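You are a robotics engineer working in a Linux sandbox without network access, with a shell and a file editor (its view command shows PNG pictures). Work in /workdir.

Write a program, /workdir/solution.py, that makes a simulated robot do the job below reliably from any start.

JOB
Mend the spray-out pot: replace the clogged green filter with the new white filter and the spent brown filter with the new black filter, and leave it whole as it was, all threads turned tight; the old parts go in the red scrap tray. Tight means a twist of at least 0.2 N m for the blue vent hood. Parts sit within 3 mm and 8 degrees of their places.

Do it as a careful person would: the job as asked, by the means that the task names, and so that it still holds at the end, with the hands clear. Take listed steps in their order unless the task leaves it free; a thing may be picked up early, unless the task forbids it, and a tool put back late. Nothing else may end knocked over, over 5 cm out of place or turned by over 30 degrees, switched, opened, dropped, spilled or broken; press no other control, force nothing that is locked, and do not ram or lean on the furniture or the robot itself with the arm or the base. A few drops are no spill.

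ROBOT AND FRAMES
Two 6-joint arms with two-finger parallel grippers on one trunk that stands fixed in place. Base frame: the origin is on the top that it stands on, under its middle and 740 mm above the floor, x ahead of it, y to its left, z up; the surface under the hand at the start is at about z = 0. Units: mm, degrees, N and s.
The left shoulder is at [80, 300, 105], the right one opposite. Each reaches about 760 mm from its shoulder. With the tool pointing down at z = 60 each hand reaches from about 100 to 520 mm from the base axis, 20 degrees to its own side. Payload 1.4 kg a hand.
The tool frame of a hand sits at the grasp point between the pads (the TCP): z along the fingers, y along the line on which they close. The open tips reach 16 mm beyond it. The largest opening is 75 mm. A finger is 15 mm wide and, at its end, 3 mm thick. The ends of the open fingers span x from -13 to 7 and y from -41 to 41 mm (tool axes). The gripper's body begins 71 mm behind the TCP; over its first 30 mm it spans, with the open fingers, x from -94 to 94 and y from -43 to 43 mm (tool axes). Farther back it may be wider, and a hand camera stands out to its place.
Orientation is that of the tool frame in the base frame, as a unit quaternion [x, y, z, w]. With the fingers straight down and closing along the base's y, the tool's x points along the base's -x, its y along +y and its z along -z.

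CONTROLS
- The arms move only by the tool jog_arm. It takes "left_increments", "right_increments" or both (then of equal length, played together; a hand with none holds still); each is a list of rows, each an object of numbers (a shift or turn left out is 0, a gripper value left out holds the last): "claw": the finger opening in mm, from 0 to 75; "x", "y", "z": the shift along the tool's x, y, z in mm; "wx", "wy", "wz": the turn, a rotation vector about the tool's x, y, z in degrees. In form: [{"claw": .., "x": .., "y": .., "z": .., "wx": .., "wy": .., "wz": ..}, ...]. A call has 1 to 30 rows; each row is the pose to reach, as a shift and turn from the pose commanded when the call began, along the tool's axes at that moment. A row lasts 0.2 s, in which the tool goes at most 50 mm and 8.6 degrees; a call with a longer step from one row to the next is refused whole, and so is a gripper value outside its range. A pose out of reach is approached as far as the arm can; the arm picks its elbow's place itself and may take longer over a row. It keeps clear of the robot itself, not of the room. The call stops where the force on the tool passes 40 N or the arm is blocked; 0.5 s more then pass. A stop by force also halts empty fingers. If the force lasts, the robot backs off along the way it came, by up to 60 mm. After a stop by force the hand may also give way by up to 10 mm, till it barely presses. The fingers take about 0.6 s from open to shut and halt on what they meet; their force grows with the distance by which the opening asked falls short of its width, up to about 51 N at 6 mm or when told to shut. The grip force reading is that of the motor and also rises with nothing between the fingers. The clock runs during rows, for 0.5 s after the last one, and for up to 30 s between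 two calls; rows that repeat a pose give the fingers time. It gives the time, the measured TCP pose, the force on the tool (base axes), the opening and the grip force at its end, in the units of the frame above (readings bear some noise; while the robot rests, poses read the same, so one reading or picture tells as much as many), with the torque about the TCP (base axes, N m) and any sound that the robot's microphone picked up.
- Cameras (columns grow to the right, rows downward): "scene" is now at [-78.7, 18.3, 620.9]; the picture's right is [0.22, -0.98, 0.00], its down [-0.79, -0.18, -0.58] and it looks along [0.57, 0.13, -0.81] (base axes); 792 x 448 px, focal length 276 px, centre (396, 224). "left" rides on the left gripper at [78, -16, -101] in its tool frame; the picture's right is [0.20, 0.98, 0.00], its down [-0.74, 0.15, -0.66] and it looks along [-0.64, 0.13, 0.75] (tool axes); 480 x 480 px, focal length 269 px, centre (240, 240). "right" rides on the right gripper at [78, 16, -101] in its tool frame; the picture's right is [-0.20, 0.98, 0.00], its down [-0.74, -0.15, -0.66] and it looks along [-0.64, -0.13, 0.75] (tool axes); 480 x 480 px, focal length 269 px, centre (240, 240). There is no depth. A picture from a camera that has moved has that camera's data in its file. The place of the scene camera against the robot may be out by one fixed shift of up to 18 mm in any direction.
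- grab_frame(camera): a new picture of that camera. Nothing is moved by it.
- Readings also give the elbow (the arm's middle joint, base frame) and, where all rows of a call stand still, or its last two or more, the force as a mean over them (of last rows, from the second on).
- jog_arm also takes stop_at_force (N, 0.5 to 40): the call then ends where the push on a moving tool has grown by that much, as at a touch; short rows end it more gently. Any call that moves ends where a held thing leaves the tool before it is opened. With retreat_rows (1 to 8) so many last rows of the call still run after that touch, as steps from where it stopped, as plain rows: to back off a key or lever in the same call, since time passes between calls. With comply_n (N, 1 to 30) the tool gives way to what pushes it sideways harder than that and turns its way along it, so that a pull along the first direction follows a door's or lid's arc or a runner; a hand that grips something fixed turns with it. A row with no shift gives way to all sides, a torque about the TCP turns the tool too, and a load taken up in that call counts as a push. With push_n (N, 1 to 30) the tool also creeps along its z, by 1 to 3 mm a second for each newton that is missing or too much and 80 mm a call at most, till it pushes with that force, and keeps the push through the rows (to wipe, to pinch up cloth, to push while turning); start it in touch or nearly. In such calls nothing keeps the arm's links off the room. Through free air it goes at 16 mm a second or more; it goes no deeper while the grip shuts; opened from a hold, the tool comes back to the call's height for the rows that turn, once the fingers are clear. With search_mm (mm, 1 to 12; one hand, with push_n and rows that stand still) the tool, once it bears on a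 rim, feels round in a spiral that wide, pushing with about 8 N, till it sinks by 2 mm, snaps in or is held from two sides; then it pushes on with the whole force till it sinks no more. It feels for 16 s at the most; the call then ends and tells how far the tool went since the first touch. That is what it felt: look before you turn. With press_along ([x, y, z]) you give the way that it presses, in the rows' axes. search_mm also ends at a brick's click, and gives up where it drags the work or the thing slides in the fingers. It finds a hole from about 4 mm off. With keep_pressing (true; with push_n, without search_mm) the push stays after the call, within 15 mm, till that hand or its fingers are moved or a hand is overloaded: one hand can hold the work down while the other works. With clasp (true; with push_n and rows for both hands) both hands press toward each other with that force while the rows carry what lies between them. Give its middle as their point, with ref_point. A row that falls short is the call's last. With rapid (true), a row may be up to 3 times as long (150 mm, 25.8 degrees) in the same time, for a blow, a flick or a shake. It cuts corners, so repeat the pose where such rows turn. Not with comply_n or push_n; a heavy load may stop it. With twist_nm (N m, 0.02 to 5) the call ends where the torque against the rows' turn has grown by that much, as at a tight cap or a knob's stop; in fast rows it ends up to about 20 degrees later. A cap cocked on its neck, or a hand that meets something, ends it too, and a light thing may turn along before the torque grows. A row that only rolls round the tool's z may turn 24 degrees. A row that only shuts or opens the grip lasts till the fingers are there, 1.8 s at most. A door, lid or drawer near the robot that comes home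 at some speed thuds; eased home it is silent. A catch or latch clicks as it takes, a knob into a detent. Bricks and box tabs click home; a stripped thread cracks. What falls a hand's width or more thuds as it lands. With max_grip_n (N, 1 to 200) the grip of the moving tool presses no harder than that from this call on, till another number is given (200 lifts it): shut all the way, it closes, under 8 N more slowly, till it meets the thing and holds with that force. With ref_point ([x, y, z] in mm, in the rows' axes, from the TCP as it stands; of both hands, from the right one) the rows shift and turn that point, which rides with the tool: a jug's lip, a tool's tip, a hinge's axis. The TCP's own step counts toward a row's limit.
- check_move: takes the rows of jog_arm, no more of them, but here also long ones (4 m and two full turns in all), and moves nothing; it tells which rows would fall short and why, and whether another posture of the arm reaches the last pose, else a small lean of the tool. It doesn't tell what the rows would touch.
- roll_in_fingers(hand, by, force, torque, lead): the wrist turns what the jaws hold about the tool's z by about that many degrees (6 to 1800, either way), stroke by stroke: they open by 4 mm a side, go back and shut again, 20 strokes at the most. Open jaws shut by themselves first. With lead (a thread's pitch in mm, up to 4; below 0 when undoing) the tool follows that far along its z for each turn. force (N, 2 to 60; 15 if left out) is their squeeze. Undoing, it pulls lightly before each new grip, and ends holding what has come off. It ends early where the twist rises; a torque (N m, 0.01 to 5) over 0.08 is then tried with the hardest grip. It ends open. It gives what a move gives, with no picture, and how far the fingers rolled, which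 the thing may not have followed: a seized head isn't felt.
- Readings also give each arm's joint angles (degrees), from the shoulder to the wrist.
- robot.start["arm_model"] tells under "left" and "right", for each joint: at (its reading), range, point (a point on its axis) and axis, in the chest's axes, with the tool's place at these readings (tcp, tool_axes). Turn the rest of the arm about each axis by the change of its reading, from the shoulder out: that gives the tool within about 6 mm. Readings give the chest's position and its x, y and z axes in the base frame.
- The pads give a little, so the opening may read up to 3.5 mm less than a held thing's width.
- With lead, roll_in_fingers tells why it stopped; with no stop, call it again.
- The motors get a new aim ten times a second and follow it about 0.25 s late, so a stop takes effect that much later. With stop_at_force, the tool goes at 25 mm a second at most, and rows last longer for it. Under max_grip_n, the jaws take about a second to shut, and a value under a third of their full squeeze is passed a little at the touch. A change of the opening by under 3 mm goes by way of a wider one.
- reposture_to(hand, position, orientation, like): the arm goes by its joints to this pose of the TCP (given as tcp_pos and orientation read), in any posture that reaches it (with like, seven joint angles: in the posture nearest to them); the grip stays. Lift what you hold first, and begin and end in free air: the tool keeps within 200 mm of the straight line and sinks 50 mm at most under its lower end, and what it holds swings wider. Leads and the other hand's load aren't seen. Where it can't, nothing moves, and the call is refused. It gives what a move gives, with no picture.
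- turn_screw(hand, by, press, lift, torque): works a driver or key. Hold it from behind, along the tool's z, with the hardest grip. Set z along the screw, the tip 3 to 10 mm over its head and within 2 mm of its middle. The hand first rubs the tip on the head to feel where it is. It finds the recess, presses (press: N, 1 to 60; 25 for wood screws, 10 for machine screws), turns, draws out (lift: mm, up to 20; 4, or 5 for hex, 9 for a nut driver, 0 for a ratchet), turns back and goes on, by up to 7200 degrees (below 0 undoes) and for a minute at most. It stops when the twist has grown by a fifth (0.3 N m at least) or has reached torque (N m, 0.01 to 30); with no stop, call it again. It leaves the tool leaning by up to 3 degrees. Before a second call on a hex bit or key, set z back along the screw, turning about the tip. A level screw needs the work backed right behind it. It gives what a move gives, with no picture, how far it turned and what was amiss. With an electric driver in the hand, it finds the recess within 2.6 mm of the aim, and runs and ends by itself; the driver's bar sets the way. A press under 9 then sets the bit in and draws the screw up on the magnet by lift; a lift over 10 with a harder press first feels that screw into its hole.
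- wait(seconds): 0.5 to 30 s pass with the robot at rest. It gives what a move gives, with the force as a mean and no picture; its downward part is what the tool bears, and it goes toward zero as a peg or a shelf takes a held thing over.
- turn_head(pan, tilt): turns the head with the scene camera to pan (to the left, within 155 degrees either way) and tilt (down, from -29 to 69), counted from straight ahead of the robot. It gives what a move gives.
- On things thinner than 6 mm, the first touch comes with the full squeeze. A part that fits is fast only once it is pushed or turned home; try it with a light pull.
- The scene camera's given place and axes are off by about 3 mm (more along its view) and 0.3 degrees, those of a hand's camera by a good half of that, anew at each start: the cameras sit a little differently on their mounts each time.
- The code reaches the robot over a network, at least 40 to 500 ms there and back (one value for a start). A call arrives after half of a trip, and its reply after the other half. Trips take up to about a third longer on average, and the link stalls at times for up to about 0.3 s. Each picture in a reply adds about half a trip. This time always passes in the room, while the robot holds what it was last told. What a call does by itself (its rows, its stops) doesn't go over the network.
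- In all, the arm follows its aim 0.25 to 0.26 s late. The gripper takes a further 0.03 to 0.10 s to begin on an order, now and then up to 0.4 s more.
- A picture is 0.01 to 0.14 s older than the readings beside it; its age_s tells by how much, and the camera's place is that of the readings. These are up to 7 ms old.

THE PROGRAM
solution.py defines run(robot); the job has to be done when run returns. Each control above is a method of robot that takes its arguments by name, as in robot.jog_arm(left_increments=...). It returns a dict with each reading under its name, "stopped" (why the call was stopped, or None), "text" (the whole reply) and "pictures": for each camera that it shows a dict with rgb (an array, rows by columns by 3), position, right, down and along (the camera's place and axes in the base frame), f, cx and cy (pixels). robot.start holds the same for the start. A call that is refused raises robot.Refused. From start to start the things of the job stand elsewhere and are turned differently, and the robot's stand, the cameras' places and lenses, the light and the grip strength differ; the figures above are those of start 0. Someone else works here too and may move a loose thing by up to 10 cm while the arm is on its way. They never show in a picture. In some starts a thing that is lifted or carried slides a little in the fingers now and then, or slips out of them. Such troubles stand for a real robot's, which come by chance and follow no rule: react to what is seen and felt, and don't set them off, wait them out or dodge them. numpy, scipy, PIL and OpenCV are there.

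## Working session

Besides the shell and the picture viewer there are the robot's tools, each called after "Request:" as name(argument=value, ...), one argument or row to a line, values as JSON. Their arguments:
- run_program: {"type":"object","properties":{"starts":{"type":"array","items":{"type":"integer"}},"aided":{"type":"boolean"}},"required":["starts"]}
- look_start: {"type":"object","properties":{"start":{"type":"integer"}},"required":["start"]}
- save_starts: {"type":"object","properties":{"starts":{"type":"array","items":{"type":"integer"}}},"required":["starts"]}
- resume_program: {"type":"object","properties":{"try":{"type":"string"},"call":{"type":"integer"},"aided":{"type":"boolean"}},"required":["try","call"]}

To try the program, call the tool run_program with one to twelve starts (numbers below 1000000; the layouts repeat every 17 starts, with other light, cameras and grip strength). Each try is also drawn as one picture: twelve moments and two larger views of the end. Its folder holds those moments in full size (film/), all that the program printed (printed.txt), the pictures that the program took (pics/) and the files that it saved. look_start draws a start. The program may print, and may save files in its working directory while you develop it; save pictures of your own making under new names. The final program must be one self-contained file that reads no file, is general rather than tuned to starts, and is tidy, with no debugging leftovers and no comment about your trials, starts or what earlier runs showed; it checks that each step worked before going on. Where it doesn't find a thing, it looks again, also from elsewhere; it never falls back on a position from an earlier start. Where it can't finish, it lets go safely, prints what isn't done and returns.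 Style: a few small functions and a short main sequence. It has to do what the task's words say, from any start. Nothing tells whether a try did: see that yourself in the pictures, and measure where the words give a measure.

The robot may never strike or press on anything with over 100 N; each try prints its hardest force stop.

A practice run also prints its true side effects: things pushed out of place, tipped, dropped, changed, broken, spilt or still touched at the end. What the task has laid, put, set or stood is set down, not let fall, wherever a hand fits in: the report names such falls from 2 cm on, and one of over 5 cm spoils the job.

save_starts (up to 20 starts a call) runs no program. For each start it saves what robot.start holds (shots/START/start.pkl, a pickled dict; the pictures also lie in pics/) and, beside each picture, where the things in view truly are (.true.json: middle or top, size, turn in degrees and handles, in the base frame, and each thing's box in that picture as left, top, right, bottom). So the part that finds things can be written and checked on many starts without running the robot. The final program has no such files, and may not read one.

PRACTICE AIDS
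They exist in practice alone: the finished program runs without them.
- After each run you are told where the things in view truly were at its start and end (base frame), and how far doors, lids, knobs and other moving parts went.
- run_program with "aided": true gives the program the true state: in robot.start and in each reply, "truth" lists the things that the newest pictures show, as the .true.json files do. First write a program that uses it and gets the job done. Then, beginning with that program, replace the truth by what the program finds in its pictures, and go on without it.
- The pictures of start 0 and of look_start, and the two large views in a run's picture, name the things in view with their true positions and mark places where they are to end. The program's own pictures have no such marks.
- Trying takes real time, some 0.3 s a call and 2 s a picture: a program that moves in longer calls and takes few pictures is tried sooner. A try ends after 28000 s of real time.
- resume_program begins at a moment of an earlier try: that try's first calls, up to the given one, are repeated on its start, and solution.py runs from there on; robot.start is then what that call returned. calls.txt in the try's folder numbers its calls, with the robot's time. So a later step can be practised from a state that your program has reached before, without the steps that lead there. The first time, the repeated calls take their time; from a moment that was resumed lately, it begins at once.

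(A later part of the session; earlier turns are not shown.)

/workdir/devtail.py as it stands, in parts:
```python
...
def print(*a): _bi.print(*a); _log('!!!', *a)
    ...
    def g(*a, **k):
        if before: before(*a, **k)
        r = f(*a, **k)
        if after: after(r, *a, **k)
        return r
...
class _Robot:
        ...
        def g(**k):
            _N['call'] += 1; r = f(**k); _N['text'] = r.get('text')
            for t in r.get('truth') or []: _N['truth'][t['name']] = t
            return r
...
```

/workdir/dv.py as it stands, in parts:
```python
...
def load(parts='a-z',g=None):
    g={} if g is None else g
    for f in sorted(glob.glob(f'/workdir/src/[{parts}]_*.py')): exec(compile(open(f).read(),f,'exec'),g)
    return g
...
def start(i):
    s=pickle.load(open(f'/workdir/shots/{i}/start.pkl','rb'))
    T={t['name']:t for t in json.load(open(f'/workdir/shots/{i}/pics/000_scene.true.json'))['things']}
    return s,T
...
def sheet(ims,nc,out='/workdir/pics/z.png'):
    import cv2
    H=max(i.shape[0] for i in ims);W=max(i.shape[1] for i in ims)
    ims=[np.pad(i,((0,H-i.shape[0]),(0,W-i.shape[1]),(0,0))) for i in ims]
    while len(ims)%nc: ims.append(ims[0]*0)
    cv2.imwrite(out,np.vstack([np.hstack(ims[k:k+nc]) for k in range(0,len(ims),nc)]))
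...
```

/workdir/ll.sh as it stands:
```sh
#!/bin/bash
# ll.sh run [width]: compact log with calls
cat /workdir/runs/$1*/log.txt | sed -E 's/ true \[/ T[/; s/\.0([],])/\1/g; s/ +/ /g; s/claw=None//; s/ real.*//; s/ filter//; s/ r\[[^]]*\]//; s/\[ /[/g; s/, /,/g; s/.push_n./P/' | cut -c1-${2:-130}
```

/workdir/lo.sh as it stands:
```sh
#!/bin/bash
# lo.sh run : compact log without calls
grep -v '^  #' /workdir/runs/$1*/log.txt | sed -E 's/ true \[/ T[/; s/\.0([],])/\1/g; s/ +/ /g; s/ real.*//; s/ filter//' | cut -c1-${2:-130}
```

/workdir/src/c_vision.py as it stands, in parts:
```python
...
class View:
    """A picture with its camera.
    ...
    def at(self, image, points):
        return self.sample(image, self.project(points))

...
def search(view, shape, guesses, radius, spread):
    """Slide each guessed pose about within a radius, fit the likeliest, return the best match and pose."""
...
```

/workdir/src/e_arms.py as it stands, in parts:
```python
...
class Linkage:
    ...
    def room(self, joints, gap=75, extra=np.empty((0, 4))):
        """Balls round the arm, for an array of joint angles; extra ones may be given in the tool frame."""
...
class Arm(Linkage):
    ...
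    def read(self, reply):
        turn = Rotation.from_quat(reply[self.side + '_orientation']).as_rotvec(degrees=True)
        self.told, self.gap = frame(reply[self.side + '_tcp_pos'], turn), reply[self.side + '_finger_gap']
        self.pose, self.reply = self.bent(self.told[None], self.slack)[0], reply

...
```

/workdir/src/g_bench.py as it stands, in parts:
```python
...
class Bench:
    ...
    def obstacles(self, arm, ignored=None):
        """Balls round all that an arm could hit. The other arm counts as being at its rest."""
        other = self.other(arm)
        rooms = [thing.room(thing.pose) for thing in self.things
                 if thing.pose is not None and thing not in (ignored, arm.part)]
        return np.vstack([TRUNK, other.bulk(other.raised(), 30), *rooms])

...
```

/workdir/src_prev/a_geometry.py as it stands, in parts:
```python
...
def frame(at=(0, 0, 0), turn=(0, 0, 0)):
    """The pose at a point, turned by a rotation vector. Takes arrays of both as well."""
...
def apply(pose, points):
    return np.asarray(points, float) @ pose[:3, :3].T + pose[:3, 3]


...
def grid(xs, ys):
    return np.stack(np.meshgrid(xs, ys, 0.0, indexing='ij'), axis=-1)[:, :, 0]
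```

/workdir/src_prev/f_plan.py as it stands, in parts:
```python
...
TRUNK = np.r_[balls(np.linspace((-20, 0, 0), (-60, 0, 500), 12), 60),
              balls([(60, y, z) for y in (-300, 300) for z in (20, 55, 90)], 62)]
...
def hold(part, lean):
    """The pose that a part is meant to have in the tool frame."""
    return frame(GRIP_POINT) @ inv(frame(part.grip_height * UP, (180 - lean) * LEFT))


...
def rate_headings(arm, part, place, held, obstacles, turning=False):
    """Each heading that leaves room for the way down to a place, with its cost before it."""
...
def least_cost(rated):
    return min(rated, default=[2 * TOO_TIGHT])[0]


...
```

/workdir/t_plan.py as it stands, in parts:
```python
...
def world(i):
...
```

Request:
run_program(
  starts=[356,353,373,345,350,342,351,344,346,355,352,354],
)

```text
start 356: the program ran to its end; ended at 774 s after 425 calls; force stops 0; side effects: none; picture: runs/025_start356/film.png
truly, at the start (base frame, mm): spray-out pot middle [248.0, -90.0, 71.0], turned -68.0 degrees; white filter middle [168.0, 70.0, 17.0], turned 128.0 degrees; black filter middle [127.0, 208.0, 13.0], turned -162.0 degrees; blue vent hood middle [262.0, -125.0, 121.0], turned -68.0 degrees; scrap tray top [413.0, -321.0, 4.0], turned -81.0 degrees; red scrap tray middle [413.0, -321.0, 11.0], turned -81.0 degrees; red bead middle [619.0, -382.0, 7.0], turned -44.0 degrees; spray-out pot leaflet middle [438.0, 77.0, 133.0], turned -39.0 degrees; filter board middle [103.0, 110.0, 7.0], turned -48.0 degrees
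truly, at the end (base frame, mm): spray-out pot middle [248.0, -90.0, 71.0], turned -67.0 degrees; white filter middle [263.0, -124.0, 114.0], turned 113.0 degrees; black filter middle [263.0, -123.0, 130.0], turned 121.0 degrees; blue vent hood middle [263.0, -125.0, 121.0], turned 61.0 degrees; clogged green filter middle [406.0, -286.0, 12.0], turned -154.0 degrees; spent brown filter middle [419.0, -360.0, 12.0], turned -150.0 degrees; scrap tray top [413.0, -321.0, 4.0], turned -81.0 degrees; red scrap tray middle [413.0, -321.0, 11.0], turned -81.0 degrees; brass key peg middle [124.0, -396.0, 11.0], turned -44.0 degrees; spray-out pot leaflet middle [441.0, 83.0, 133.0], turned -40.0 degrees; filter board middle [103.0, 110.0, 7.0], turned -48.0 degrees; red bead middle [619.0, -382.0, 7.0], turned -44.0 degrees
the brown filter slipped out of the fingers
there is no room for a hand with the black filter
The pot is mended.

start 353: the program ran to its end; ended at 643 s after 324 calls; force stops 0; side effects: none; picture: runs/025_start353/film.png
truly, at the start (base frame, mm): spray-out pot middle [201.0, -30.0, 71.0], turned -37.0 degrees; white filter middle [403.0, 388.0, 8.0], turned 49.0 degrees; black filter middle [153.0, 256.0, 8.0], turned -154.0 degrees; blue vent hood middle [231.0, -53.0, 121.0], turned -37.0 degrees; scrap tray top [280.0, -252.0, 4.0], turned -98.0 degrees; filter board middle [267.0, 227.0, 7.0], turned -97.0 degrees; red scrap tray middle [280.0, -252.0, 11.0], turned -98.0 degrees; red bead middle [318.0, -458.0, 7.0], turned -89.0 degrees; spray-out pot leaflet middle [508.0, 93.0, 133.0], turned -80.0 degrees
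truly, at the end (base frame, mm): spray-out pot middle [202.0, -30.0, 71.0], turned -37.0 degrees; white filter middle [232.0, -52.0, 114.0], turned -59.0 degrees; black filter middle [232.0, -52.0, 130.0], turned 139.0 degrees; blue vent hood middle [232.0, -53.0, 121.0], turned 76.0 degrees; clogged green filter middle [274.0, -291.0, 12.0], turned -61.0 degrees; spent brown filter middle [283.0, -214.0, 12.0], turned -54.0 degrees; scrap tray top [280.0, -252.0, 4.0], turned -98.0 degrees; red scrap tray middle [280.0, -252.0, 11.0], turned -98.0 degrees; filter board middle [267.0, 227.0, 7.0], turned -97.0 degrees; red bead middle [318.0, -458.0, 7.0], turned -89.0 degrees; spray-out pot leaflet middle [508.0, 93.0, 133.0], turned -80.0 degrees; brass key peg middle [-42.0, -118.0, 11.0], turned -89.0 degrees
there is no room for a hand with the black filter
The pot is mended.

start 373: the program ran to its end; ended at 1359 s after 1187 calls; force stops 0; side effects: none; picture: runs/025_start373/film.png
truly, at the start (base frame, mm): spray-out pot middle [248.0, -90.0, 71.0], turned -68.0 degrees; white filter middle [168.0, 70.0, 17.0], turned 128.0 degrees; black filter middle [127.0, 208.0, 13.0], turned -162.0 degrees; blue vent hood middle [262.0, -125.0, 121.0], turned -68.0 degrees; scrap tray top [413.0, -321.0, 4.0], turned -81.0 degrees; red scrap tray middle [413.0, -321.0, 11.0], turned -81.0 degrees; red bead middle [619.0, -382.0, 7.0], turned -44.0 degrees; spray-out pot leaflet middle [438.0, 77.0, 133.0], turned -39.0 degrees; filter board middle [103.0, 110.0, 7.0], turned -48.0 degrees
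truly, at the end (base frame, mm): spray-out pot middle [248.0, -90.0, 71.0], turned -68.0 degrees; white filter middle [262.0, -125.0, 114.0], turned 96.0 degrees; black filter middle [262.0, -125.0, 130.0], turned 40.0 degrees; blue vent hood middle [262.0, -124.0, 121.0], turned 42.0 degrees; clogged green filter middle [405.0, -282.0, 12.0], turned -156.0 degrees; spent brown filter middle [420.0, -355.0, 12.0], turned -143.0 degrees; scrap tray top [413.0, -321.0, 4.0], turned -81.0 degrees; red scrap tray middle [413.0, -321.0, 11.0], turned -81.0 degrees; brass key peg middle [124.0, -396.0, 11.0], turned -44.0 degrees; spray-out pot leaflet middle [436.0, 75.0, 133.0], turned -38.0 degrees; filter board middle [103.0, 110.0, 7.0], turned -48.0 degrees; red bead middle [619.0, -382.0, 7.0], turned -44.0 degrees
the left hand was held up on its way
the brown filter slipped out of the fingers
no hand can get at the black filter
no hand can get at the black filter
no hand can get at the black filter
there is no room for a hand with the black filter
The pot is mended.

start 345: the program ran to its end; ended at 860 s after 491 calls; force stops 0; side effects: none; picture: runs/025_start345/film.png
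truly, at the start (base frame, mm): spray-out pot middle [368.0, -50.0, 71.0], turned -86.0 degrees; white filter middle [180.0, 22.0, 8.0], turned 131.0 degrees; black filter middle [382.0, 321.0, 8.0], turned 94.0 degrees; blue vent hood middle [371.0, -87.0, 121.0], turned -86.0 degrees; scrap tray top [249.0, -275.0, 4.0], turned -84.0 degrees; red scrap tray middle [249.0, -275.0, 11.0], turned -84.0 degrees; filter board middle [215.0, 265.0, 7.0], turned -78.0 degrees; spray-out pot leaflet middle [574.0, 14.0, 133.0], turned -88.0 degrees
truly, at the end (base frame, mm): spray-out pot middle [374.0, -46.0, 71.0], turned -90.0 degrees; white filter middle [374.0, -83.0, 114.0], turned 94.0 degrees; black filter middle [374.0, -83.0, 130.0], turned 13.0 degrees; blue vent hood middle [374.0, -83.0, 121.0], turned 25.0 degrees; clogged green filter middle [246.0, -236.0, 12.0], turned -59.0 degrees; spent brown filter middle [251.0, -318.0, 12.0], turned -156.0 degrees; scrap tray top [249.0, -275.0, 4.0], turned -84.0 degrees; red scrap tray middle [249.0, -275.0, 11.0], turned -84.0 degrees; filter board middle [215.0, 265.0, 7.0], turned -78.0 degrees; red bead middle [318.0, -458.0, 7.0], turned -89.0 degrees; brass key peg middle [-42.0, -118.0, 11.0], turned -89.0 degrees; spray-out pot leaflet middle [574.0, 14.0, 133.0], turned -88.0 degrees
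The pot is mended.

start 350: the program ran to its end; ended at 441 s after 199 calls; force stops 0; side effects: none; picture: runs/025_start350/film.png
truly, at the start (base frame, mm): spray-out pot middle [323.0, -2.0, 71.0], turned -97.0 degrees; white filter middle [180.0, 211.0, 8.0], turned -132.0 degrees; black filter middle [364.0, 150.0, 15.0], turned 94.0 degrees; blue vent hood middle [318.0, -39.0, 121.0], turned -97.0 degrees; scrap tray top [311.0, -246.0, 4.0], turned -68.0 degrees; filter board middle [310.0, 239.0, 7.0], turned -94.0 degrees; red scrap tray middle [311.0, -246.0, 11.0], turned -68.0 degrees; red bead middle [318.0, -458.0, 7.0], turned -89.0 degrees; spray-out pot leaflet middle [530.0, -30.0, 133.0], turned -93.0 degrees
truly, at the end (base frame, mm): spray-out pot middle [323.0, -1.0, 71.0], turned -97.0 degrees; white filter middle [319.0, -38.0, 114.0], turned 163.0 degrees; black filter middle [348.0, 73.0, 8.0], turned -109.0 degrees; blue vent hood middle [158.0, -87.0, 23.0], turned 53.0 degrees; clogged green filter middle [297.0, -214.0, 12.0], turned -171.0 degrees; spent brown filter middle [326.0, -287.0, 12.0], turned -172.0 degrees; scrap tray top [311.0, -247.0, 4.0], turned -68.0 degrees; red scrap tray middle [311.0, -247.0, 11.0], turned -68.0 degrees; filter board middle [310.0, 239.0, 7.0], turned -94.0 degrees; red bead middle [318.0, -458.0, 7.0], turned -89.0 degrees; spray-out pot leaflet middle [530.0, -30.0, 133.0], turned -93.0 degrees
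the black filter slipped out of the fingers
there is no room for a hand with the black filter
there is no room for a hand with the black filter
there is no room for a hand with the black filter
there is no room for a hand with the black filter
there is no room for a hand with the black filter
Not done: fit the black filter, screw the hood on tight

start 342: the program ran to its end; ended at 609 s after 295 calls; force stops 0; side effects: none; picture: runs/025_start342/film.png
truly, at the start (base frame, mm): spray-out pot middle [146.0, 151.0, 71.0], turned -165.0 degrees; white filter middle [372.0, 370.0, 8.0], turned 135.0 degrees; black filter middle [259.0, 294.0, 17.0], turned 165.0 degrees; blue vent hood middle [110.0, 141.0, 121.0], turned -165.0 degrees; scrap tray top [169.0, -66.0, 4.0], turned -58.0 degrees; red bead middle [268.0, -308.0, 7.0], turned -89.0 degrees; filter board middle [204.0, 353.0, 7.0], turned -87.0 degrees; spray-out pot leaflet middle [476.0, 53.0, 133.0], turned -100.0 degrees; red scrap tray middle [169.0, -66.0, 11.0], turned -58.0 degrees
truly, at the end (base frame, mm): spray-out pot middle [145.0, 149.0, 71.0], turned -162.0 degrees; blue vent hood middle [109.0, 137.0, 121.0], turned -54.0 degrees; clogged green filter middle [148.0, -34.0, 12.0], turned -113.0 degrees; spent brown filter middle [189.0, -98.0, 12.0], turned -154.0 degrees; scrap tray top [169.0, -66.0, 4.0], turned -58.0 degrees; red bead middle [268.0, -308.0, 7.0], turned -89.0 degrees; filter board middle [204.0, 353.0, 7.0], turned -87.0 degrees; red scrap tray middle [169.0, -66.0, 11.0], turned -58.0 degrees; spray-out pot leaflet middle [476.0, 53.0, 133.0], turned -100.0 degrees
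The pot is mended.

start 351: the program ran to its end; ended at 599 s after 304 calls; force stops 0; side effects: none; picture: runs/025_start351/film.png
truly, at the start (base frame, mm): spray-out pot middle [190.0, -16.0, 71.0], turned -143.0 degrees; white filter middle [354.0, 174.0, 8.0], turned -3.0 degrees; black filter middle [164.0, 228.0, 17.0], turned 156.0 degrees; blue vent hood middle [160.0, -39.0, 121.0], turned -143.0 degrees; scrap tray top [226.0, -259.0, 4.0], turned -78.0 degrees; spray-out pot leaflet middle [498.0, -149.0, 133.0], turned -95.0 degrees; red scrap tray middle [226.0, -259.0, 11.0], turned -78.0 degrees; filter board middle [214.0, 195.0, 7.0], turned -93.0 degrees
truly, at the end (base frame, mm): spray-out pot middle [190.0, -19.0, 71.0], turned -145.0 degrees; blue vent hood middle [159.0, -40.0, 121.0], turned -18.0 degrees; clogged green filter middle [220.0, -223.0, 12.0], turned -124.0 degrees; spent brown filter middle [231.0, -296.0, 12.0], turned 107.0 degrees; scrap tray top [226.0, -259.0, 4.0], turned -78.0 degrees; red scrap tray middle [226.0, -259.0, 11.0], turned -78.0 degrees; filter board middle [214.0, 195.0, 7.0], turned -93.0 degrees; red bead middle [268.0, -508.0, 7.0], turned -89.0 degrees; spray-out pot leaflet middle [498.0, -149.0, 133.0], turned -95.0 degrees; brass key peg middle [-92.0, -168.0, 11.0], turned -89.0 degrees
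The pot is mended.

start 344: the program ran to its end; ended at 619 s after 315 calls; force stops 0; side effects: none; picture: runs/025_start344/film.png
truly, at the start (base frame, mm): spray-out pot middle [338.0, -11.0, 71.0], turned -93.0 degrees; white filter middle [220.0, -6.0, 8.0], turned 33.0 degrees; black filter middle [272.0, 343.0, 8.0], turned 1.0 degrees; blue vent hood middle [337.0, -48.0, 121.0], turned -93.0 degrees; scrap tray top [289.0, -247.0, 4.0], turned -86.0 degrees; red scrap tray middle [289.0, -247.0, 11.0], turned -86.0 degrees; filter board middle [301.0, 190.0, 7.0], turned -91.0 degrees; spray-out pot leaflet middle [582.0, -57.0, 133.0], turned -89.0 degrees
truly, at the end (base frame, mm): spray-out pot middle [338.0, -12.0, 71.0], turned -94.0 degrees; white filter middle [335.0, -50.0, 114.0], turned 1.0 degrees; black filter middle [335.0, -50.0, 130.0], turned -77.0 degrees; blue vent hood middle [335.0, -49.0, 121.0], turned 18.0 degrees; clogged green filter middle [287.0, -209.0, 12.0], turned -90.0 degrees; spent brown filter middle [292.0, -289.0, 12.0], turned -175.0 degrees; scrap tray top [289.0, -247.0, 4.0], turned -86.0 degrees; red scrap tray middle [289.0, -247.0, 11.0], turned -86.0 degrees; filter board middle [301.0, 190.0, 7.0], turned -91.0 degrees; red bead middle [318.0, -508.0, 7.0], turned -89.0 degrees; spray-out pot leaflet middle [582.0, -57.0, 133.0], turned -89.0 degrees
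the white filter is not where it was
The pot is mended.

start 346: the program ran to its end; ended at 656 s after 303 calls; force stops 0; side effects: none; picture: runs/025_start346/film.png
truly, at the start (base frame, mm): spray-out pot middle [202.0, -85.0, 71.0], turned -80.0 degrees; white filter middle [199.0, 104.0, 13.0], turned -82.0 degrees; black filter middle [340.0, 14.0, 8.0], turned 60.0 degrees; blue vent hood middle [208.0, -122.0, 121.0], turned -80.0 degrees; scrap tray top [266.0, -305.0, 4.0], turned -60.0 degrees; red scrap tray middle [266.0, -305.0, 11.0], turned -60.0 degrees; filter board middle [233.0, 200.0, 7.0], turned -102.0 degrees; spray-out pot leaflet middle [521.0, -38.0, 133.0], turned -86.0 degrees
truly, at the end (base frame, mm): spray-out pot middle [202.0, -85.0, 71.0], turned -80.0 degrees; white filter middle [209.0, -121.0, 114.0], turned -72.0 degrees; black filter middle [209.0, -122.0, 130.0], turned 28.0 degrees; blue vent hood middle [208.0, -122.0, 121.0], turned 40.0 degrees; clogged green filter middle [245.0, -276.0, 12.0], turned -154.0 degrees; spent brown filter middle [290.0, -339.0, 12.0], turned -152.0 degrees; scrap tray top [266.0, -305.0, 4.0], turned -60.0 degrees; red scrap tray middle [266.0, -305.0, 11.0], turned -60.0 degrees; filter board middle [233.0, 200.0, 7.0], turned -102.0 degrees; red bead middle [268.0, -508.0, 7.0], turned -89.0 degrees; spray-out pot leaflet middle [521.0, -38.0, 133.0], turned -86.0 degrees; brass key peg middle [-92.0, -168.0, 11.0], turned -89.0 degrees
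The pot is mended.

start 355: the program ran to its end; ended at 639 s after 304 calls; force stops 0; side effects: none; picture: runs/025_start355/film.png
truly, at the start (base frame, mm): spray-out pot middle [212.0, -39.0, 71.0], turned -109.0 degrees; white filter middle [219.0, 109.0, 8.0], turned 73.0 degrees; black filter middle [382.0, 216.0, 8.0], turned -149.0 degrees; blue vent hood middle [200.0, -74.0, 121.0], turned -109.0 degrees; scrap tray top [243.0, -289.0, 4.0], turned -65.0 degrees; filter board middle [249.0, 262.0, 7.0], turned -95.0 degrees; red scrap tray middle [243.0, -289.0, 11.0], turned -65.0 degrees; red bead middle [318.0, -458.0, 7.0], turned -89.0 degrees; spray-out pot leaflet middle [527.0, -48.0, 133.0], turned -90.0 degrees
truly, at the end (base frame, mm): spray-out pot middle [212.0, -39.0, 71.0], turned -109.0 degrees; blue vent hood middle [200.0, -74.0, 121.0], turned 39.0 degrees; clogged green filter middle [230.0, -259.0, 12.0], turned 176.0 degrees; spent brown filter middle [261.0, -328.0, 12.0], turned 159.0 degrees; scrap tray top [243.0, -289.0, 4.0], turned -65.0 degrees; red scrap tray middle [243.0, -289.0, 11.0], turned -65.0 degrees; filter board middle [249.0, 262.0, 7.0], turned -95.0 degrees; red bead middle [318.0, -458.0, 7.0], turned -89.0 degrees; spray-out pot leaflet middle [527.0, -48.0, 133.0], turned -90.0 degrees; brass key peg middle [-42.0, -118.0, 11.0], turned -89.0 degrees
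The pot is mended.

start 352: the program ran to its end; ended at 652 s after 300 calls; force stops 0; side effects: none; picture: runs/025_start352/film.png
truly, at the start (base frame, mm): spray-out pot middle [204.0, -68.0, 71.0], turned -55.0 degrees; white filter middle [308.0, 275.0, 17.0], turned -164.0 degrees; black filter middle [121.0, 116.0, 8.0], turned 126.0 degrees; blue vent hood middle [225.0, -99.0, 121.0], turned -55.0 degrees; scrap tray top [266.0, -290.0, 4.0], turned -99.0 degrees; red scrap tray middle [266.0, -290.0, 11.0], turned -99.0 degrees; filter board middle [310.0, 193.0, 7.0], turned -84.0 degrees; spray-out pot leaflet middle [509.0, -86.0, 133.0], turned -94.0 degrees
truly, at the end (base frame, mm): spray-out pot middle [204.0, -68.0, 71.0], turned -54.0 degrees; white filter middle [227.0, -98.0, 114.0], turned 117.0 degrees; black filter middle [227.0, -98.0, 130.0], turned 87.0 degrees; blue vent hood middle [226.0, -99.0, 121.0], turned 170.0 degrees; clogged green filter middle [265.0, -334.0, 12.0], turned -164.0 degrees; spent brown filter middle [277.0, -255.0, 12.0], turned -65.0 degrees; scrap tray top [269.0, -292.0, 4.0], turned -99.0 degrees; red scrap tray middle [269.0, -292.0, 11.0], turned -99.0 degrees; filter board middle [310.0, 193.0, 7.0], turned -84.0 degrees; red bead middle [318.0, -508.0, 7.0], turned -89.0 degrees; spray-out pot leaflet middle [509.0, -86.0, 133.0], turned -94.0 degrees; brass key peg middle [-42.0, -168.0, 11.0], turned -89.0 degrees
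The pot is mended.

start 354: the program ran to its end; ended at 686 s after 303 calls; force stops 0; side effects: none; picture: runs/025_start354/film.png
truly, at the start (base frame, mm): spray-out pot middle [312.0, 43.0, 71.0], turned -53.0 degrees; white filter middle [409.0, 372.0, 8.0], turned -150.0 degrees; blue vent hood middle [334.0, 13.0, 121.0], turned -53.0 degrees; scrap tray top [226.0, -200.0, 4.0], turned -105.0 degrees; red bead middle [318.0, -408.0, 7.0], turned -89.0 degrees; filter board middle [219.0, 274.0, 7.0], turned -102.0 degrees; red scrap tray middle [226.0, -200.0, 11.0], turned -105.0 degrees; spray-out pot leaflet middle [559.0, 71.0, 133.0], turned -90.0 degrees
truly, at the end (base frame, mm): spray-out pot middle [311.0, 41.0, 71.0], turned -52.0 degrees; blue vent hood middle [334.0, 12.0, 121.0], turned 50.0 degrees; clogged green filter middle [216.0, -243.0, 12.0], turned -33.0 degrees; spent brown filter middle [235.0, -166.0, 12.0], turned -34.0 degrees; scrap tray top [227.0, -200.0, 4.0], turned -105.0 degrees; filter board middle [219.0, 274.0, 7.0], turned -102.0 degrees; red scrap tray middle [227.0, -200.0, 11.0], turned -105.0 degrees; red bead middle [318.0, -408.0, 7.0], turned -89.0 degrees; spray-out pot leaflet middle [559.0, 71.0, 133.0], turned -90.0 degrees
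The pot is mended.
```

```bash
cd /workdir; ./ll.sh 025_start350 150 | grep -A45 "bring \['black" | grep -v "check " | head -50
```

```text
== bring ['black','pot'] #169
== pick_up ['black'] #169
 #171 t347 l n11 claw=64 p[377.2 145.4 97.1] e[0.3 0.7 3.3] F[2.2,-2.4,0.9] T[-0.01,0.02,-0.01] g64.1 
 approach left lean 20 heading -25 rel 0 to [374.6 150.4 12.9]
 v44 #172 black m=0.65 [357.6 155.2 4. ] t[20.5 11.1] h-0 tones [-91. -3. 10.] rim -16
 #174 t356 l n1 claw=64 p[359.4 150.1 83.2] e[0.7 0.6 -1.9] F[4.7,-2.3,0.2] T[-0.02,0.03,-0.05] g64.1 
 approach left lean 20 heading -26 rel 0 to [357.6 155.2 4. ]
 v45 #175 black m=0.69 [357.1 152.8 4.7] t[20.6 11.4] h-0 tones [-118. -3. 9.] rim -43
 #177 t363 l n4  p[363. 140.2 42.5] e[0.8 0.1 0.4] F[0.3,0.4,2.5] T[-0.05,0.06,-0.07] g64.1 
 v46 #178 black m=0.73 [357.3 152.8 4.8] t[20.4 11.2] h-0 tones [-129. -3. 9.] rim -43
 #179 t365 l n2  p[357.1 147. 22.8] e[-1.3 -0.1 -1.1] F[-1.7,-0.1,-0.5] T[0,-0.03,0] g64.1 
 v47 #180 black m=0.75 [357.5 154.3 5.3] t[20.5 11.2] h-0 tones [-162. -2. 8.] rim -82
 #181 t368 l n2 claw=0 {'max_grip_n': 15} p[357.6 147.1 23.2] e[0.5 0.1 0.4] F[0.6,-0.1,-0.3] T[-0.01,-0.02,0.01] g42.5 
 held black at [-0. 0. 0.] lean 20.0 side 0.0
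 #182 t371 l n8  p[359.2 147.2 84.3] e[1.6 0.1 -1.5] F[1.7,-1.8,0.6] T[-0.02,0.01,0.01] g24.8 stopped in row 8 (left hand): the held thing left the to
 STOP None stopped in row 8 (left hand): the held thing left the tool; the commanded pose is now the measured one
!!! the black slipped out of the fingers
== free_hands [] #182
 #183 t373 l n2 claw=75 p[360.8 150.6 84.6] e[1.6 3.4 0.3] F[2.3,1,-0.8] T[0.05,0.03,0] g74.5 
== bring ['black','pot'] #183
 #184 t377 l n13  p[269.2 298.7 209. ] e[-0.8 -1.3 -1. ] F[2.3,-1.3,2.3] T[0.05,-0.06,0.01] g74.5 
 #186 t381 r n10 claw=64 p[312.2 -42.4 203.1] e[-0.7 0.3 -0. ] F[-2.8,-3.3,-3.5] T[0.04,-0.03,0.04] g63.7 
 approach right lean 20 heading 45 rel 0 to [315.2 -40.6 121.4]
 v49 #188 NO black m=0.29 None 
 v50 #189 black m=0.56 [358.9 69.6 6.5] t[1.6 2.3] h0 tones [-88. 0. 7.] rim -24
== pick_up ['black'] #189
 #190 t405 r n10  p[267.4 -299.7 210.3] e[-2.6 0.3 0.3] F[1.6,0.2,2.9] T[-0.02,0.04,-0.04] g63.7 
 #192 t411 l n21 claw=64 p[361.3 73.3 88.6] e[-0.4 -0.4 1. ] F[-0.5,0.9,0.4] T[0.05,-0.01,-0.06] g64.1 
 approach left lean -16 heading 67 rel 105 to [358.9 69.6 6.5]
 v51 #193 black m=0.49 [339.1 70. -3.5] t[-2.9 -0.8] h0 tones [-74. -2. 10.] rim 11
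!!! there is no room for a hand with the black
== free_hands [] #193
 #194 t429 l n2 claw=75 p[361. 72.8 88.3] e[-0.3 -0.5 -0.3] F[-2.9,2.5,-0.7] T[0.01,-0.01,-0.03] g74.9 
== bring ['black','pot'] #194
== pick_up ['black'] #194
!!! there is no room for a hand with the black
== free_hands [] #194
 #195 t430 l n2 claw=75 p[361. 72.8 88.3] e[0. 0. 0.] F[-3.6,1.5,-0.7] T[-0.01,-0.01,-0.03] g74.9 
== bring ['black','pot'] #195
== pick_up ['black'] #195
!!! there is no room for a hand with the black
== free_hands [] #195
 #196 t432 l n2 claw=75 p[361. 72.9 88.5] e[0. 0.1 0.2] F[-3.4,1.1,-0.6] T[0,-0.03,0.01] g74.9 
== bring ['black','pot'] #196
== pick_up ['black'] #196
!!! there is no room for a hand with the black
== free_hands [] #196
 #197 t434 l n2 claw=75 p[361. 72.9 88.5] e[0. 0. 0.] F[-2.8,1.8,-1.7] T[0.03,-0.02,0.02] g74.9 
== bring ['black','pot'] #197
== pick_up ['black'] #197
```

View /workdir/runs/025_start350/film.png

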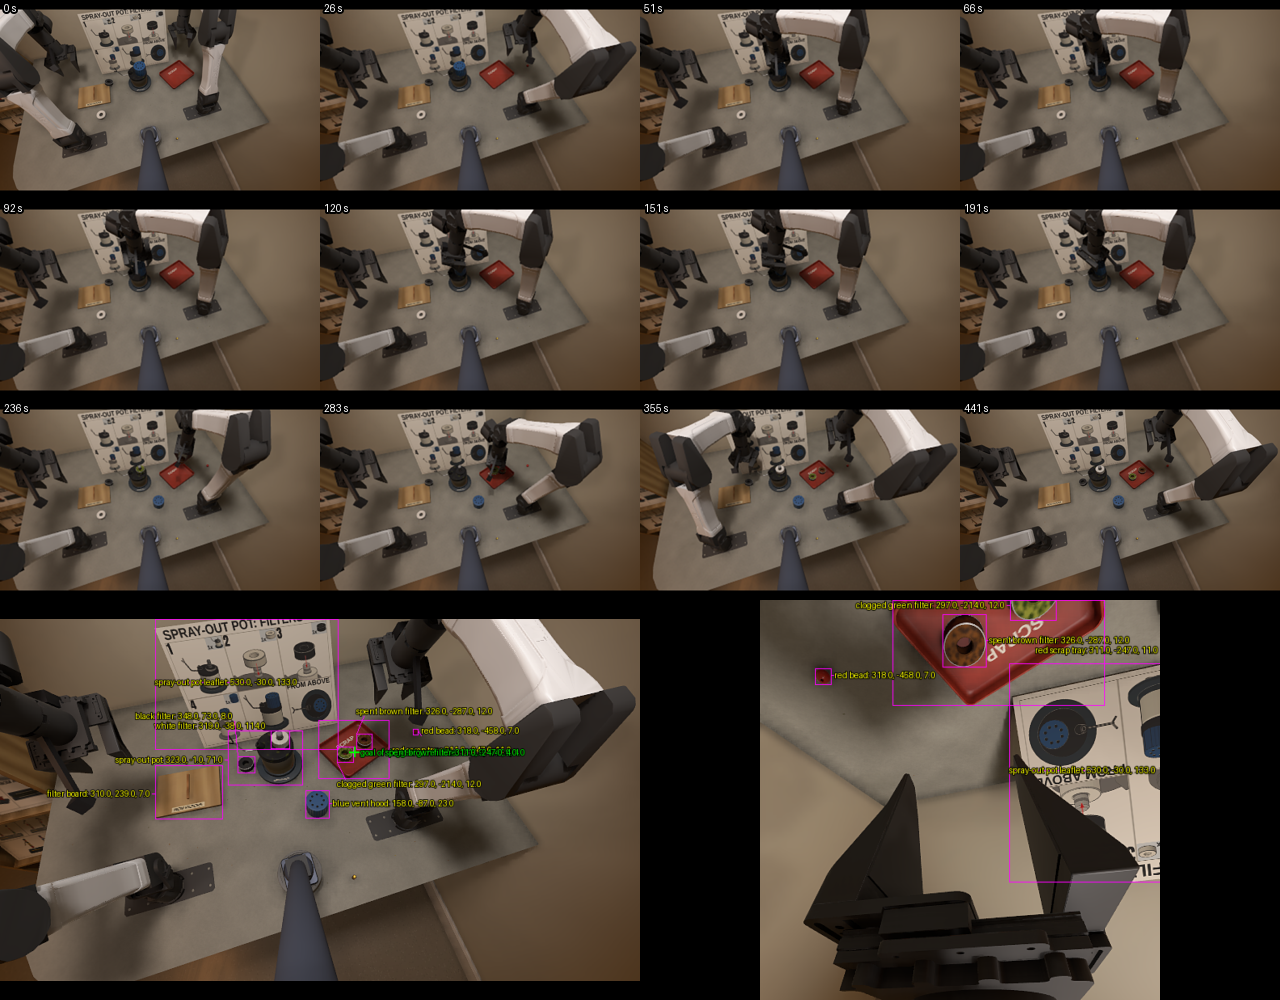

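```bash
cd /workdir; export OMP_NUM_THREADS=1 OPENBLAS_NUM_THREADS=1; cat > t_map.py <<'E'
from t_plan import *
import cv2,sys
ims=[]
for lay in map(int,sys.argv[1:]):
    b,s=world(lay); b.hood.pose=None; b.pot.parts=[]; b.white.pose=None; b.green.pose=b.brown.pose=None; b.black.pose=None
    part=b.black; ob={a:b.obstacles(a,part) for a in b.arms}; S=25
    xs,ys=np.arange(25,501,S),np.arange(-400,401,S); im=np.zeros((len(xs),len(ys),3),np.uint8)
    fixed=np.vstack([TRUNK,*[t.room(t.pose) for t in (b.pot,b.leaflet,b.tray)]])
    for i,x in enumerate(xs):
      for j,y in enumerate(ys):
        p=frame((x,y,0))
        if (norm(fixed[:,:3]-(x,y,8),axis=1)-fixed[:,3]).min()<18 or apply(inv(b.leaflet.pose),p[:3,3])[0]>-15 and abs(apply(inv(b.leaflet.pose),p[:3,3])[1])<213: im[i,j]=60; continue
        c=99
        for a in sorted(b.arms,key=lambda a:norm(a.base-p[:3,3])):
          for lean in (20,32,6,-16,36,-24):
            c=min(c,least_cost(rate_headings(a,part,p,hold(part,lean),ob[a])))
            if c<1.5: break
          if c<1.5: break
        im[i,j]=(80,200,80) if c<1.5 else (0,220,220) if c<3.5 else (0,140,255) if c<6 else (0,0,255)
    im=cv2.resize(im[::-1,::-1],None,fx=14,fy=14,interpolation=cv2.INTER_NEAREST); cv2.putText(im,str(lay),(4,14),0,.5,(255,255,255)); ims.append(im)
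sheet(ims,2)
E
time python t_map.py 10 0 13 16
```

```text
real	0m46.598s
user	0m44.365s
sys	0m0.540s
```

```bash
cd /workdir; ./ll.sh 025_start373 170 | grep -B4 -A2 "held up" | cut -c1-170; ./lo.sh 025_start373 110 | grep -A2000 "bring \['black" | grep -v -E "check|TEXT" | head -64
```

```text
 v2 #1 white m=0.87 [165.1 68.9 5. ] t[0.8 -1.7] h-0 tones [57. -1. 4.] rim 38
 v2 #1 black m=0.59 [120.5 206.6 4. ] t[-10.8 7.7] h-2 tones [-86. -1. 7.] rim -17
 #3 t19 l n7  p[328.2 301.6 244.7] e[58.2 1.6 34.7] F[-1.7,2.3,0.6] T[-0.17,0.03,-0.03] g74.8 fell short
 STOP fell short None
!!! the left hand was held up on its way
== free_hands [] #3
 #4 t20 l n2 claw=75 p[328.2 301.5 244.8] e[-0. -0.1 0.1] F[-0.4,2.8,1.1] T[-0.18,-0.04,-0.04] g74.8 
== bring ['black', 'pot'] #186
== pick_up ['black'] #186
 approach left lean -24 heading -117 rel -60 to [120.4 206.6 4.3]
 v49 #220 black m=0.49 [126.9 202. 3.4] t[-15.5 -0.8] h0 tones [-125. 5. -1.] rim -26
 approach left lean -24 heading -116 rel -60 to [126.9 202. 3.4]
 v50 #239 black m=0.52 [125.1 204.7 5.8] t[-7. 11.3] h-3 tones [-124. 5. -1.] rim -25
 approach left lean 32 heading 49 rel 105 to [125.1 204.7 5.8]
 v51 #302 black m=0.77 [119.6 207.4 4.6] t[-9.1 13.4] h-3 tones [-118. -1. 7.] rim -35
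 approach left lean -24 heading -117 rel -60 to [119.6 207.4 4.6]
 v52 #348 black m=0.51 [123.4 203.8 4.4] t[-8.5 13.4] h-3 tones [-110. 4. 1.] rim -12
 approach left lean 32 heading 48 rel 105 to [123.4 203.8 4.4]
 v53 #403 black m=0.78 [120.4 207. 4.2] t[-9.3 13.2] h-3 tones [-94. -1. 9.] rim -17
!!! no hand can get at the black
== free_hands [] #404
== bring ['black', 'pot'] #405
== pick_up ['black'] #405
 approach left lean -24 heading -117 rel -60 to [120.4 207. 4.2]
 v54 #452 black m=0.56 [125.4 202.7 7.1] t[-14.6 5.1] h-1 tones [-120. 3. 1.] rim -21
 approach left lean -24 heading -116 rel -60 to [125.4 202.7 7.1]
 v55 #489 black m=0.53 [124.8 204.4 4.9] t[-4.7 9.3] h-1 tones [-112. 3. 1.] rim -22
 approach left lean 16 heading -11 rel 45 to [124.8 204.4 4.9]
 v56 #544 black m=0.70 [125.5 204.2 4. ] t[-9.4 11.7] h-2 tones [-156. 1. 7.] rim -40
 approach left lean 32 heading 49 rel 105 to [125.5 204.2 4. ]
 v57 #601 black m=0.77 [120. 206.9 4.3] t[-9.3 13.3] h-2 tones [-97. -1. 8.] rim -13
 approach left lean -24 heading -117 rel -60 to [120. 206.9 4.3]
 v58 #649 black m=0.57 [125. 202.9 6.7] t[-13.6 4.8] h-0 tones [-107. 3. 1.] rim -16
!!! no hand can get at the black
== free_hands [] #650
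== bring ['black', 'pot'] #651
== pick_up ['black'] #651
 approach left lean -24 heading -116 rel -60 to [125. 202.9 6.7]
 v59 #687 black m=0.51 [125.4 202.6 3. ] t[-11.4 6.2] h-0 tones [-126. 4. 1.] rim -32
 approach left lean -24 heading -116 rel -60 to [125.4 202.6 3. ]
 v60 #739 black m=0.53 [126.1 201.2 3. ] t[-19.8 3.3] h1 tones [-120. 4. -0.] rim -31
 approach left lean -16 heading 19 rel 75 to [126.1 201.2 3. ]
 v61 #753 black m=0.60 [124.6 203.1 4.4] t[-10.5 10.1] h-2 tones [-83. -2. 8.] rim -5
 approach left lean 32 heading 49 rel 105 to [124.6 203.1 4.4]
 v62 #814 black m=0.79 [120.7 206.3 3.8] t[-9.2 13. ] h-2 tones [-113. -0. 7.] rim -30
 approach left lean 36 heading 48 rel 105 to [120.7 206.3 3.8]
 v63 #864 black m=0.77 [119.5 207.2 4.5] t[-8.8 13.5] h-2 tones [-147. 1. 4.] rim -54
!!! no hand can get at the black
== free_hands [] #865
== bring ['black', 'pot'] #866
== pick_up ['black'] #866
 approach left lean 0 heading -117 rel -60 to [119.5 207.2 4.5]
 v64 #913 black m=0.57 [125.1 199.7 5. ] t[-9.9 12. ] h-2 tones [-171. 2. 6.] rim -78
 approach left lean -24 heading -72 rel -15 to [125.1 199.7 5. ]
 v65 #972 black m=0.49 [124.8 204.8 5.7] t[-6.9 7.5] h-1 tones [-75. -1. 6.] rim 20
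 approach left lean 12 heading -11 rel 45 to [124.8 204.8 5.7]
 v66 #1034 black m=0.71 [126. 203.9 3.7] t[-9.6 11.4] h-2 tones [-138. -0. 7.] rim -29
 v67 #1037 black m=0.62 [125.6 204.6 4.5] t[-10. 10.9] h-2 tones [-124. -4. 13.] rim -60
 v68 #1039 black m=0.63 [125. 204.4 4.7] t[-9.6 11.2] h-2 tones [-109. -4. 9.] rim -50
 held black at [ 0. -0. 0.] lean 12.0 side -0.0
== put_down ['pot'] #1041
!!! there is no room for a hand with the black
== free_hands [] #1041
== put_down ['free spot'] #1042
 approach left lean 12 heading -99 rel -15 to [100. -80. 0.]
 v70 #1045 held black m=0.62 [102.1 -76.1 65.1] t[1. 0.] h-98 tones [-221. 12. -5.] rim -43
 held black at [ 2.4 -0.2 -2.3] lean 13.1 side 0.1
 v71 #1052 black m=0.65 [ 99. -82.9 3.3] t[-0.9 0.7] h-99 tones [-158. 8. -1.] rim -68
== bring ['black', 'pot'] #1052
== pick_up ['black'] #1052
 approach right lean 20 heading 110 rel 30 to [ 99. -82.9 3.3]
```

View /workdir/pics/z.png

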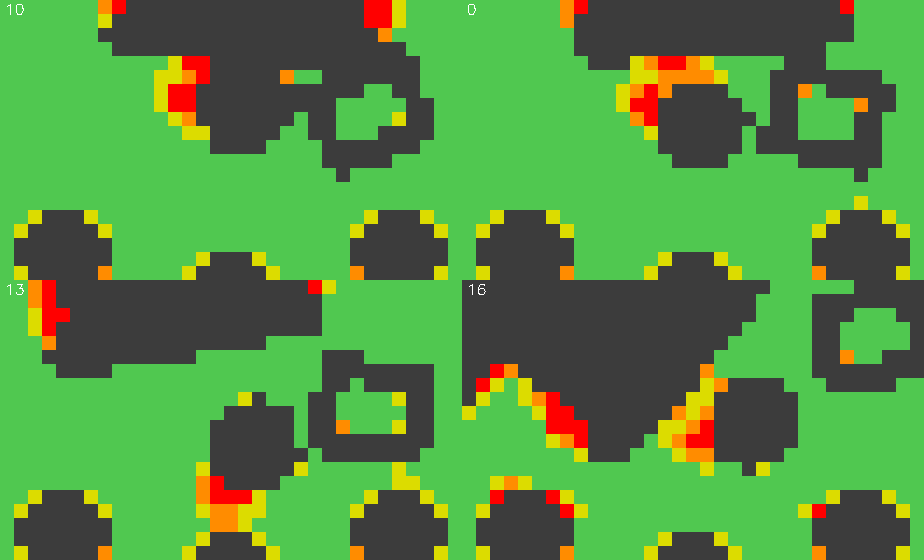

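```bash
cd /workdir; ./lo.sh 025_start345 120 | grep -E "^==|approach|!!!" | head -40; ./lo.sh 025_start345 120 | grep -c check;  ./lo.sh 025_start345 130 | grep check | sed -n '1,4p'; ./ll.sh 025_start344 150 | grep -B9 "!!!" | cut -c1-150
```

```text
== survey [] #0
== take_off_hood [] #4
== unscrew [] #4
 approach right lean 20 heading 32 rel 0 to [382. -97. 107.7]
== free_hands [] #94
== put_down ['free spot'] #96
 approach right lean 20 heading 48 rel 0 to [ 220. -120. 0.]
== bring ['brown', 'scrap tray'] #106
== pick_up ['brown'] #106
 approach right lean 20 heading 34 rel 0 to [378.8 -86.8 122.1]
== put_down ['scrap tray'] #116
 approach right lean 20 heading -37 rel -30 to [ 263.8 -323.3 4. ]
== bring ['green', 'scrap tray'] #126
== pick_up ['green'] #126
 approach right lean 20 heading 34 rel 0 to [377.3 -85.6 106.6]
== put_down ['scrap tray'] #136
 approach right lean 20 heading 60 rel 45 to [ 258.7 -246.5 4. ]
== bring ['white', 'pot'] #146
== pick_up ['white'] #146
 approach right lean 20 heading 68 rel 0 to [188.2 14.7 7.5]
== put_down ['pot'] #156
 approach right lean 20 heading 34 rel 0 to [377.6 -86. 106.3]
== put_on_post ['white'] #160
== bring ['black', 'pot'] #170
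== pick_up ['black'] #170
 approach left lean 32 heading 2 rel 0 to [384.4 311.5 15.2]
== put_down ['pot'] #181
 approach left lean 32 heading -51 rel 0 to [377. -86.1 122.5]
== put_on_post ['black'] #185
== screw_on [] #194
== bring ['hood', 'pot'] #194
== pick_up ['hood'] #194
 approach right lean 20 heading 49 rel 0 to [ 220.4 -118.1 0.5]
 approach right lean 24 heading 15 rel -30 to [268.3 -92.8 1. ]
== put_down ['pot'] #208
 approach right lean 24 heading 35 rel 0 to [363.7 -88. 102.1]
== put_on_post ['hood'] #212
 approach right lean 24 heading 34 rel 0 to [376.8 -87.8 104.9]
== free_hands [] #489
!!! The pot is mended.
0
 v35 #142 green m=0.64 [290.4 -214. 2.1] t[-1.4 1.8] h48 tones [-124. -5. -111.] rim -79
 v35 #142 scrap tray m=-1.00 [292.5 -250. 0. ] t[0. 0.] h-88 
== bring ['white','pot'] #142
== pick_up ['white'] #142
 #144 t275 r n8 claw=64 p[211.5 -9.8 82. ] e[-2.3 -0.9 0.1] F[-0.1,-0.1,0.8] T[-0.05,0,0.06] g63.8 
 approach right lean 20 heading 62 rel 0 to [214.9 -6.1 0.2]
 v36 #145 white m=0.63 [227.3 -11.1 1.1] t[-0.9 1.3] h-0 tones [-21. 2. 2.] rim -47
 #147 t279 r n4  p[228.5 -12.9 42. ] e[1.7 0.3 1.1] F[-1.3,0,1.7] T[-0.01,0.02,-0.02] g63.8 
 v37 #148 NO white m=0.10 None 
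!!! the white is not where it was
--
 #309 t609 r n3  {P: 13} p[339.3 -55.7 137.5] e[-0.9 -0.2 -0.1] F[0.2,-5.2,13.8] T[0.57,0.38,0.72] g56.4 
 #310 t610 r n2 claw=75 p[340. -54.9 135.5] e[0.7 0.8 -6. ] F[-0.6,-1,-1.1] T[0.01,0.05,0.04] g74.4 
 #311 t611 r n3  p[341.2 -55.5 139.5] e[1. 0.7 0.2] F[-2.2,-2.1,-2.8] T[0.07,-0.01,0.01] g74.4 
 v76 #312 hood m=0.66 [341.7 -52.9 98.6] t[-0.3 0.2] h82 
 v76 #312 pot m=0.55 [341.8 -52.7 106.6] t[-0. 0.1] h-98 
 #313 t615 r n9  p[341.2 -56. 206.2] e[-0. -0.4 -0.8] F[-3.2,-2.2,-3.3] T[0.05,0,0.06] g74.4 
== free_hands [] #313
 #314 t616 r n2 claw=75 p[340.9 -56.2 206.3] e[-0.3 -0.2 0.1] F[-0.5,-1.8,-1.2] T[0.03,-0.03,0.03] g74.4 
 #315 t619 r n9  p[268.6 -301.1 211.8] e[-1.4 -1.1 1.8] F[0.9,-0.2,1.6] T[-0.04,-0.01,-0.07] g74.4 
!!! The pot is mended.
```

```bash
cd /workdir; python - <<'E'
import re
L=open('runs/025_start345/log.txt').read().split('\n')
i=max(k for k,l in enumerate(L) if l.startswith('== put_on_post'))
out=''
for l in L[i:]:
    m=re.match(r'  #(\d+) t\d+ \w n(\d+) claw=(\S+) (.*?) ?p\[.*F\[(.*?)\] T\[(.*?)\] g(\S+) ?(.*)',l)
    if m:
        if m[3]=='0': out+=f'\n#{m[1]} grip: '
        elif 'push_n' in m[4]: out+=f"{'n'+m[2]+':' if m[2]!='3' else ''}{m[6].split(',')[2].strip()}{'(STOP '+m[8][15:25]+')' if m[8] else ''} "
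    m=re.match(r'    v\d+ #\d+ hood m=\S+ (\[.*?\]) t(\[.*?\])',l)
    if m: out+=' '+re.sub(' +',' ',m[1])
print(out[:5000])
E
for r in runs/025*; do echo -n "${r##*start}: "; python - <<E
import re
L=open('$r/log.txt').read().split('\n')
i=max(k for k,l in enumerate(L) if l.startswith('== put_on_post'))
print(' '.join(m[1]+('!' if m[2] else '') for l in L[i:] for m in [re.search(r"twist_nm.*T\[.*, (.*?)\] g\S+ ?(.*)",l)] if m))
E
done
```

```text
n22:0.0  [376.8 -87.8 104.9] [376.8 -87.8 104.9] [377.6 -89.6 105.2] [380.6 -88.6 105. ] [380.4 -87.8 104.9] [379.6 -87. 105. ] [382.5 -87.2 105.4] [378.8 -90.7 104.3] [378.7 -90.9 104.4]
#238 grip: n5:0.05 n23:0.12  [377.8 -85.8 102.8] [377.6 -85.2 103.2] [377.4 -85.1 103.4]
#249 grip: n5:0.03 n23:-0.05(STOP 3 (right h) n5:0.05 0.1 0.12 0.09 0.08 0.06 0.11 0.1 0.11 0.03 0.04 0.02 0.12 0.02 0.05 0.06 0.06 0.07 0.1 0.1 0.05 0.06 0.05 0.08 0.12  [378.4 -85.8 102.6]
#281 grip: n5:0.04 n23:-0.04(STOP 3 (right h) n5:0.03 0.11 0.12 0.06 0.09 0.08 0.08 0.06 0.1 0.05 0.09 0.08 0.08 0.1 0.1 0.08 0.04 0.06 0.08 0.1 0.07 0.11 0.07 0.1  [378.6 -86. 102.1]
#312 grip: n5:0.03 n23:-0.01(STOP 3 (right h) n5:0.08 0.15 0.12 0.04 0.09 0.07 0.11 0.13 0.09 0.14 0.05 0.14 0.08 0.12 0.14 0.09 0.14 0.06 0.02 0.08 0.12 0.05 0.14 0.03  [378.6 -85.6 101.3]
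#343 grip: n5:0.08 n23:-0.03(STOP 3 (right h) n5:0.08 0.13 0.11 0.09 0.14 0.1 0.05 0.1 0.05 0.1 0.08 0.03 0.12 0.05 0.05 0.06 0.07 0.0 0.13 0.08 0.12 0.07 0.05 0.04  [378.7 -85.5 100.3]
#374 grip: n5:0.07 n23:-0.04(STOP 3 (right h) n5:-0.02 0.04 0.12 0.14 0.13 0.09 0.03 0.13 0.12 0.08 0.11 0.1 0.07 0.09 0.1 0.1 0.09 0.08 0.11 0.07 0.05 0.05 0.05 0.1 0.09  [378.6 -85.4 99.6]
#406 grip: n5:0.07 n23:-0.04(STOP 4 (right h) n5:-0.02 0.07 0.13 0.06 0.07 0.12 0.13 0.09 0.12 0.07 0.08 0.07 0.09 0.06 0.04 0.12 0.06 0.1 0.12 0.07 0.0 0.07 0.11  [378.9 -85.1 98.8]
#436 grip: n5:0.05 n23:0.0(STOP 3 (right h) n5:0.01 0.08 0.1 0.06 0.12 0.09 0.07 0.1 0.08 0.1 0.1 0.06 0.09 0.09 0.08 0.07 0.09 0.04 0.05 0.11 0.03 0.08 0.06 0.09  [379.1 -85. 98.1]
#467 grip: n5:0.01 -0.05 0.1 0.0 0.07 0.06 0.08 0.06 0.05 0.1 0.15 0.18 0.21 0.28 0.31 0.4 0.37 0.54  [381.3 -83.9 98.3]
342: 0.08 0.13 0.08 0.15 0.11 0.13 0.04 0.34
344: 0.08 0.01 0.1 0.04 0.08 0.04 0.09 0.16
345: 0.12 -0.05! -0.04! -0.01! -0.03! -0.04! -0.04! 0.0!
346: 0.09 0.07 0.09 0.08 0.07 0.05 0.09 0.27
350: 
351: 0.08 0.11 0.09 0.06 0.06 0.03 0.06 0.3
352: 0.06 0.06 0.06 0.13 0.11 0.09 0.12 0.16
353: 0.04 -0.01 0.04 0.05 0.08 0.06 0.05 0.17
354: 0.09 0.06 0.02 0.08 0.06 0.04 0.01 0.16
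355: 0.07 0.08 0.07 0.05 0.05 0.07 0.08 0.24
356: 0.09 0.1 0.05 0.1 0.05 0.09 0.1 0.34
373: 0.08 0.1 0.12 0.09 0.09 0.1 0.09 0.15
```

```bash
cd /workdir; python - <<'E'
import glob,re,collections,numpy as np
c=collections.Counter(); n=0
for lg in sorted(glob.glob('runs/0[12]*/log.txt')):
    if lg[5:8] in ('022','023'): continue
    t=open(lg).read()
    if '@@@' in t: continue
    n+='mended' in t or 'Not done' in t
    for m in re.finditer(r'!!! the (.*) slipped',t): print(lg[5:-8],m[1])
print(n)
E
python - <<'E'
import sys; sys.path.insert(0,'/workdir')
from dv import *
load('a-h',globals())
ims=[]
for i in (16,12):
    s,T=start(i); v=View(s['pictures']['scene'])
    G=grid(np.arange(-40,220,.5),np.arange(100,440,.5))+[0,0,2]
    for sg in (1,-1):
        im=np.clip(255*(v.at(v.rgb,G*[1,sg,1])/255)**.7,0,255).astype(np.uint8)[:,:,::-1].copy()
        for x in range(-40,220,20): im[2*(x+40),::6]=(0,255,0) if x%100 else (0,0,255)
        for y in range(100,440,20): im[::6,2*(y-100)]=(0,255,0) if y%100 else (0,0,255)
        ims.append(im[::-1,::-1])
sheet(ims,2)
E
```

```text
014_start2 green filter
020_start101 brown filter
021_start200 green filter
025_start350 black filter
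025_start356 brown filter
025_start373 brown filter
63
```

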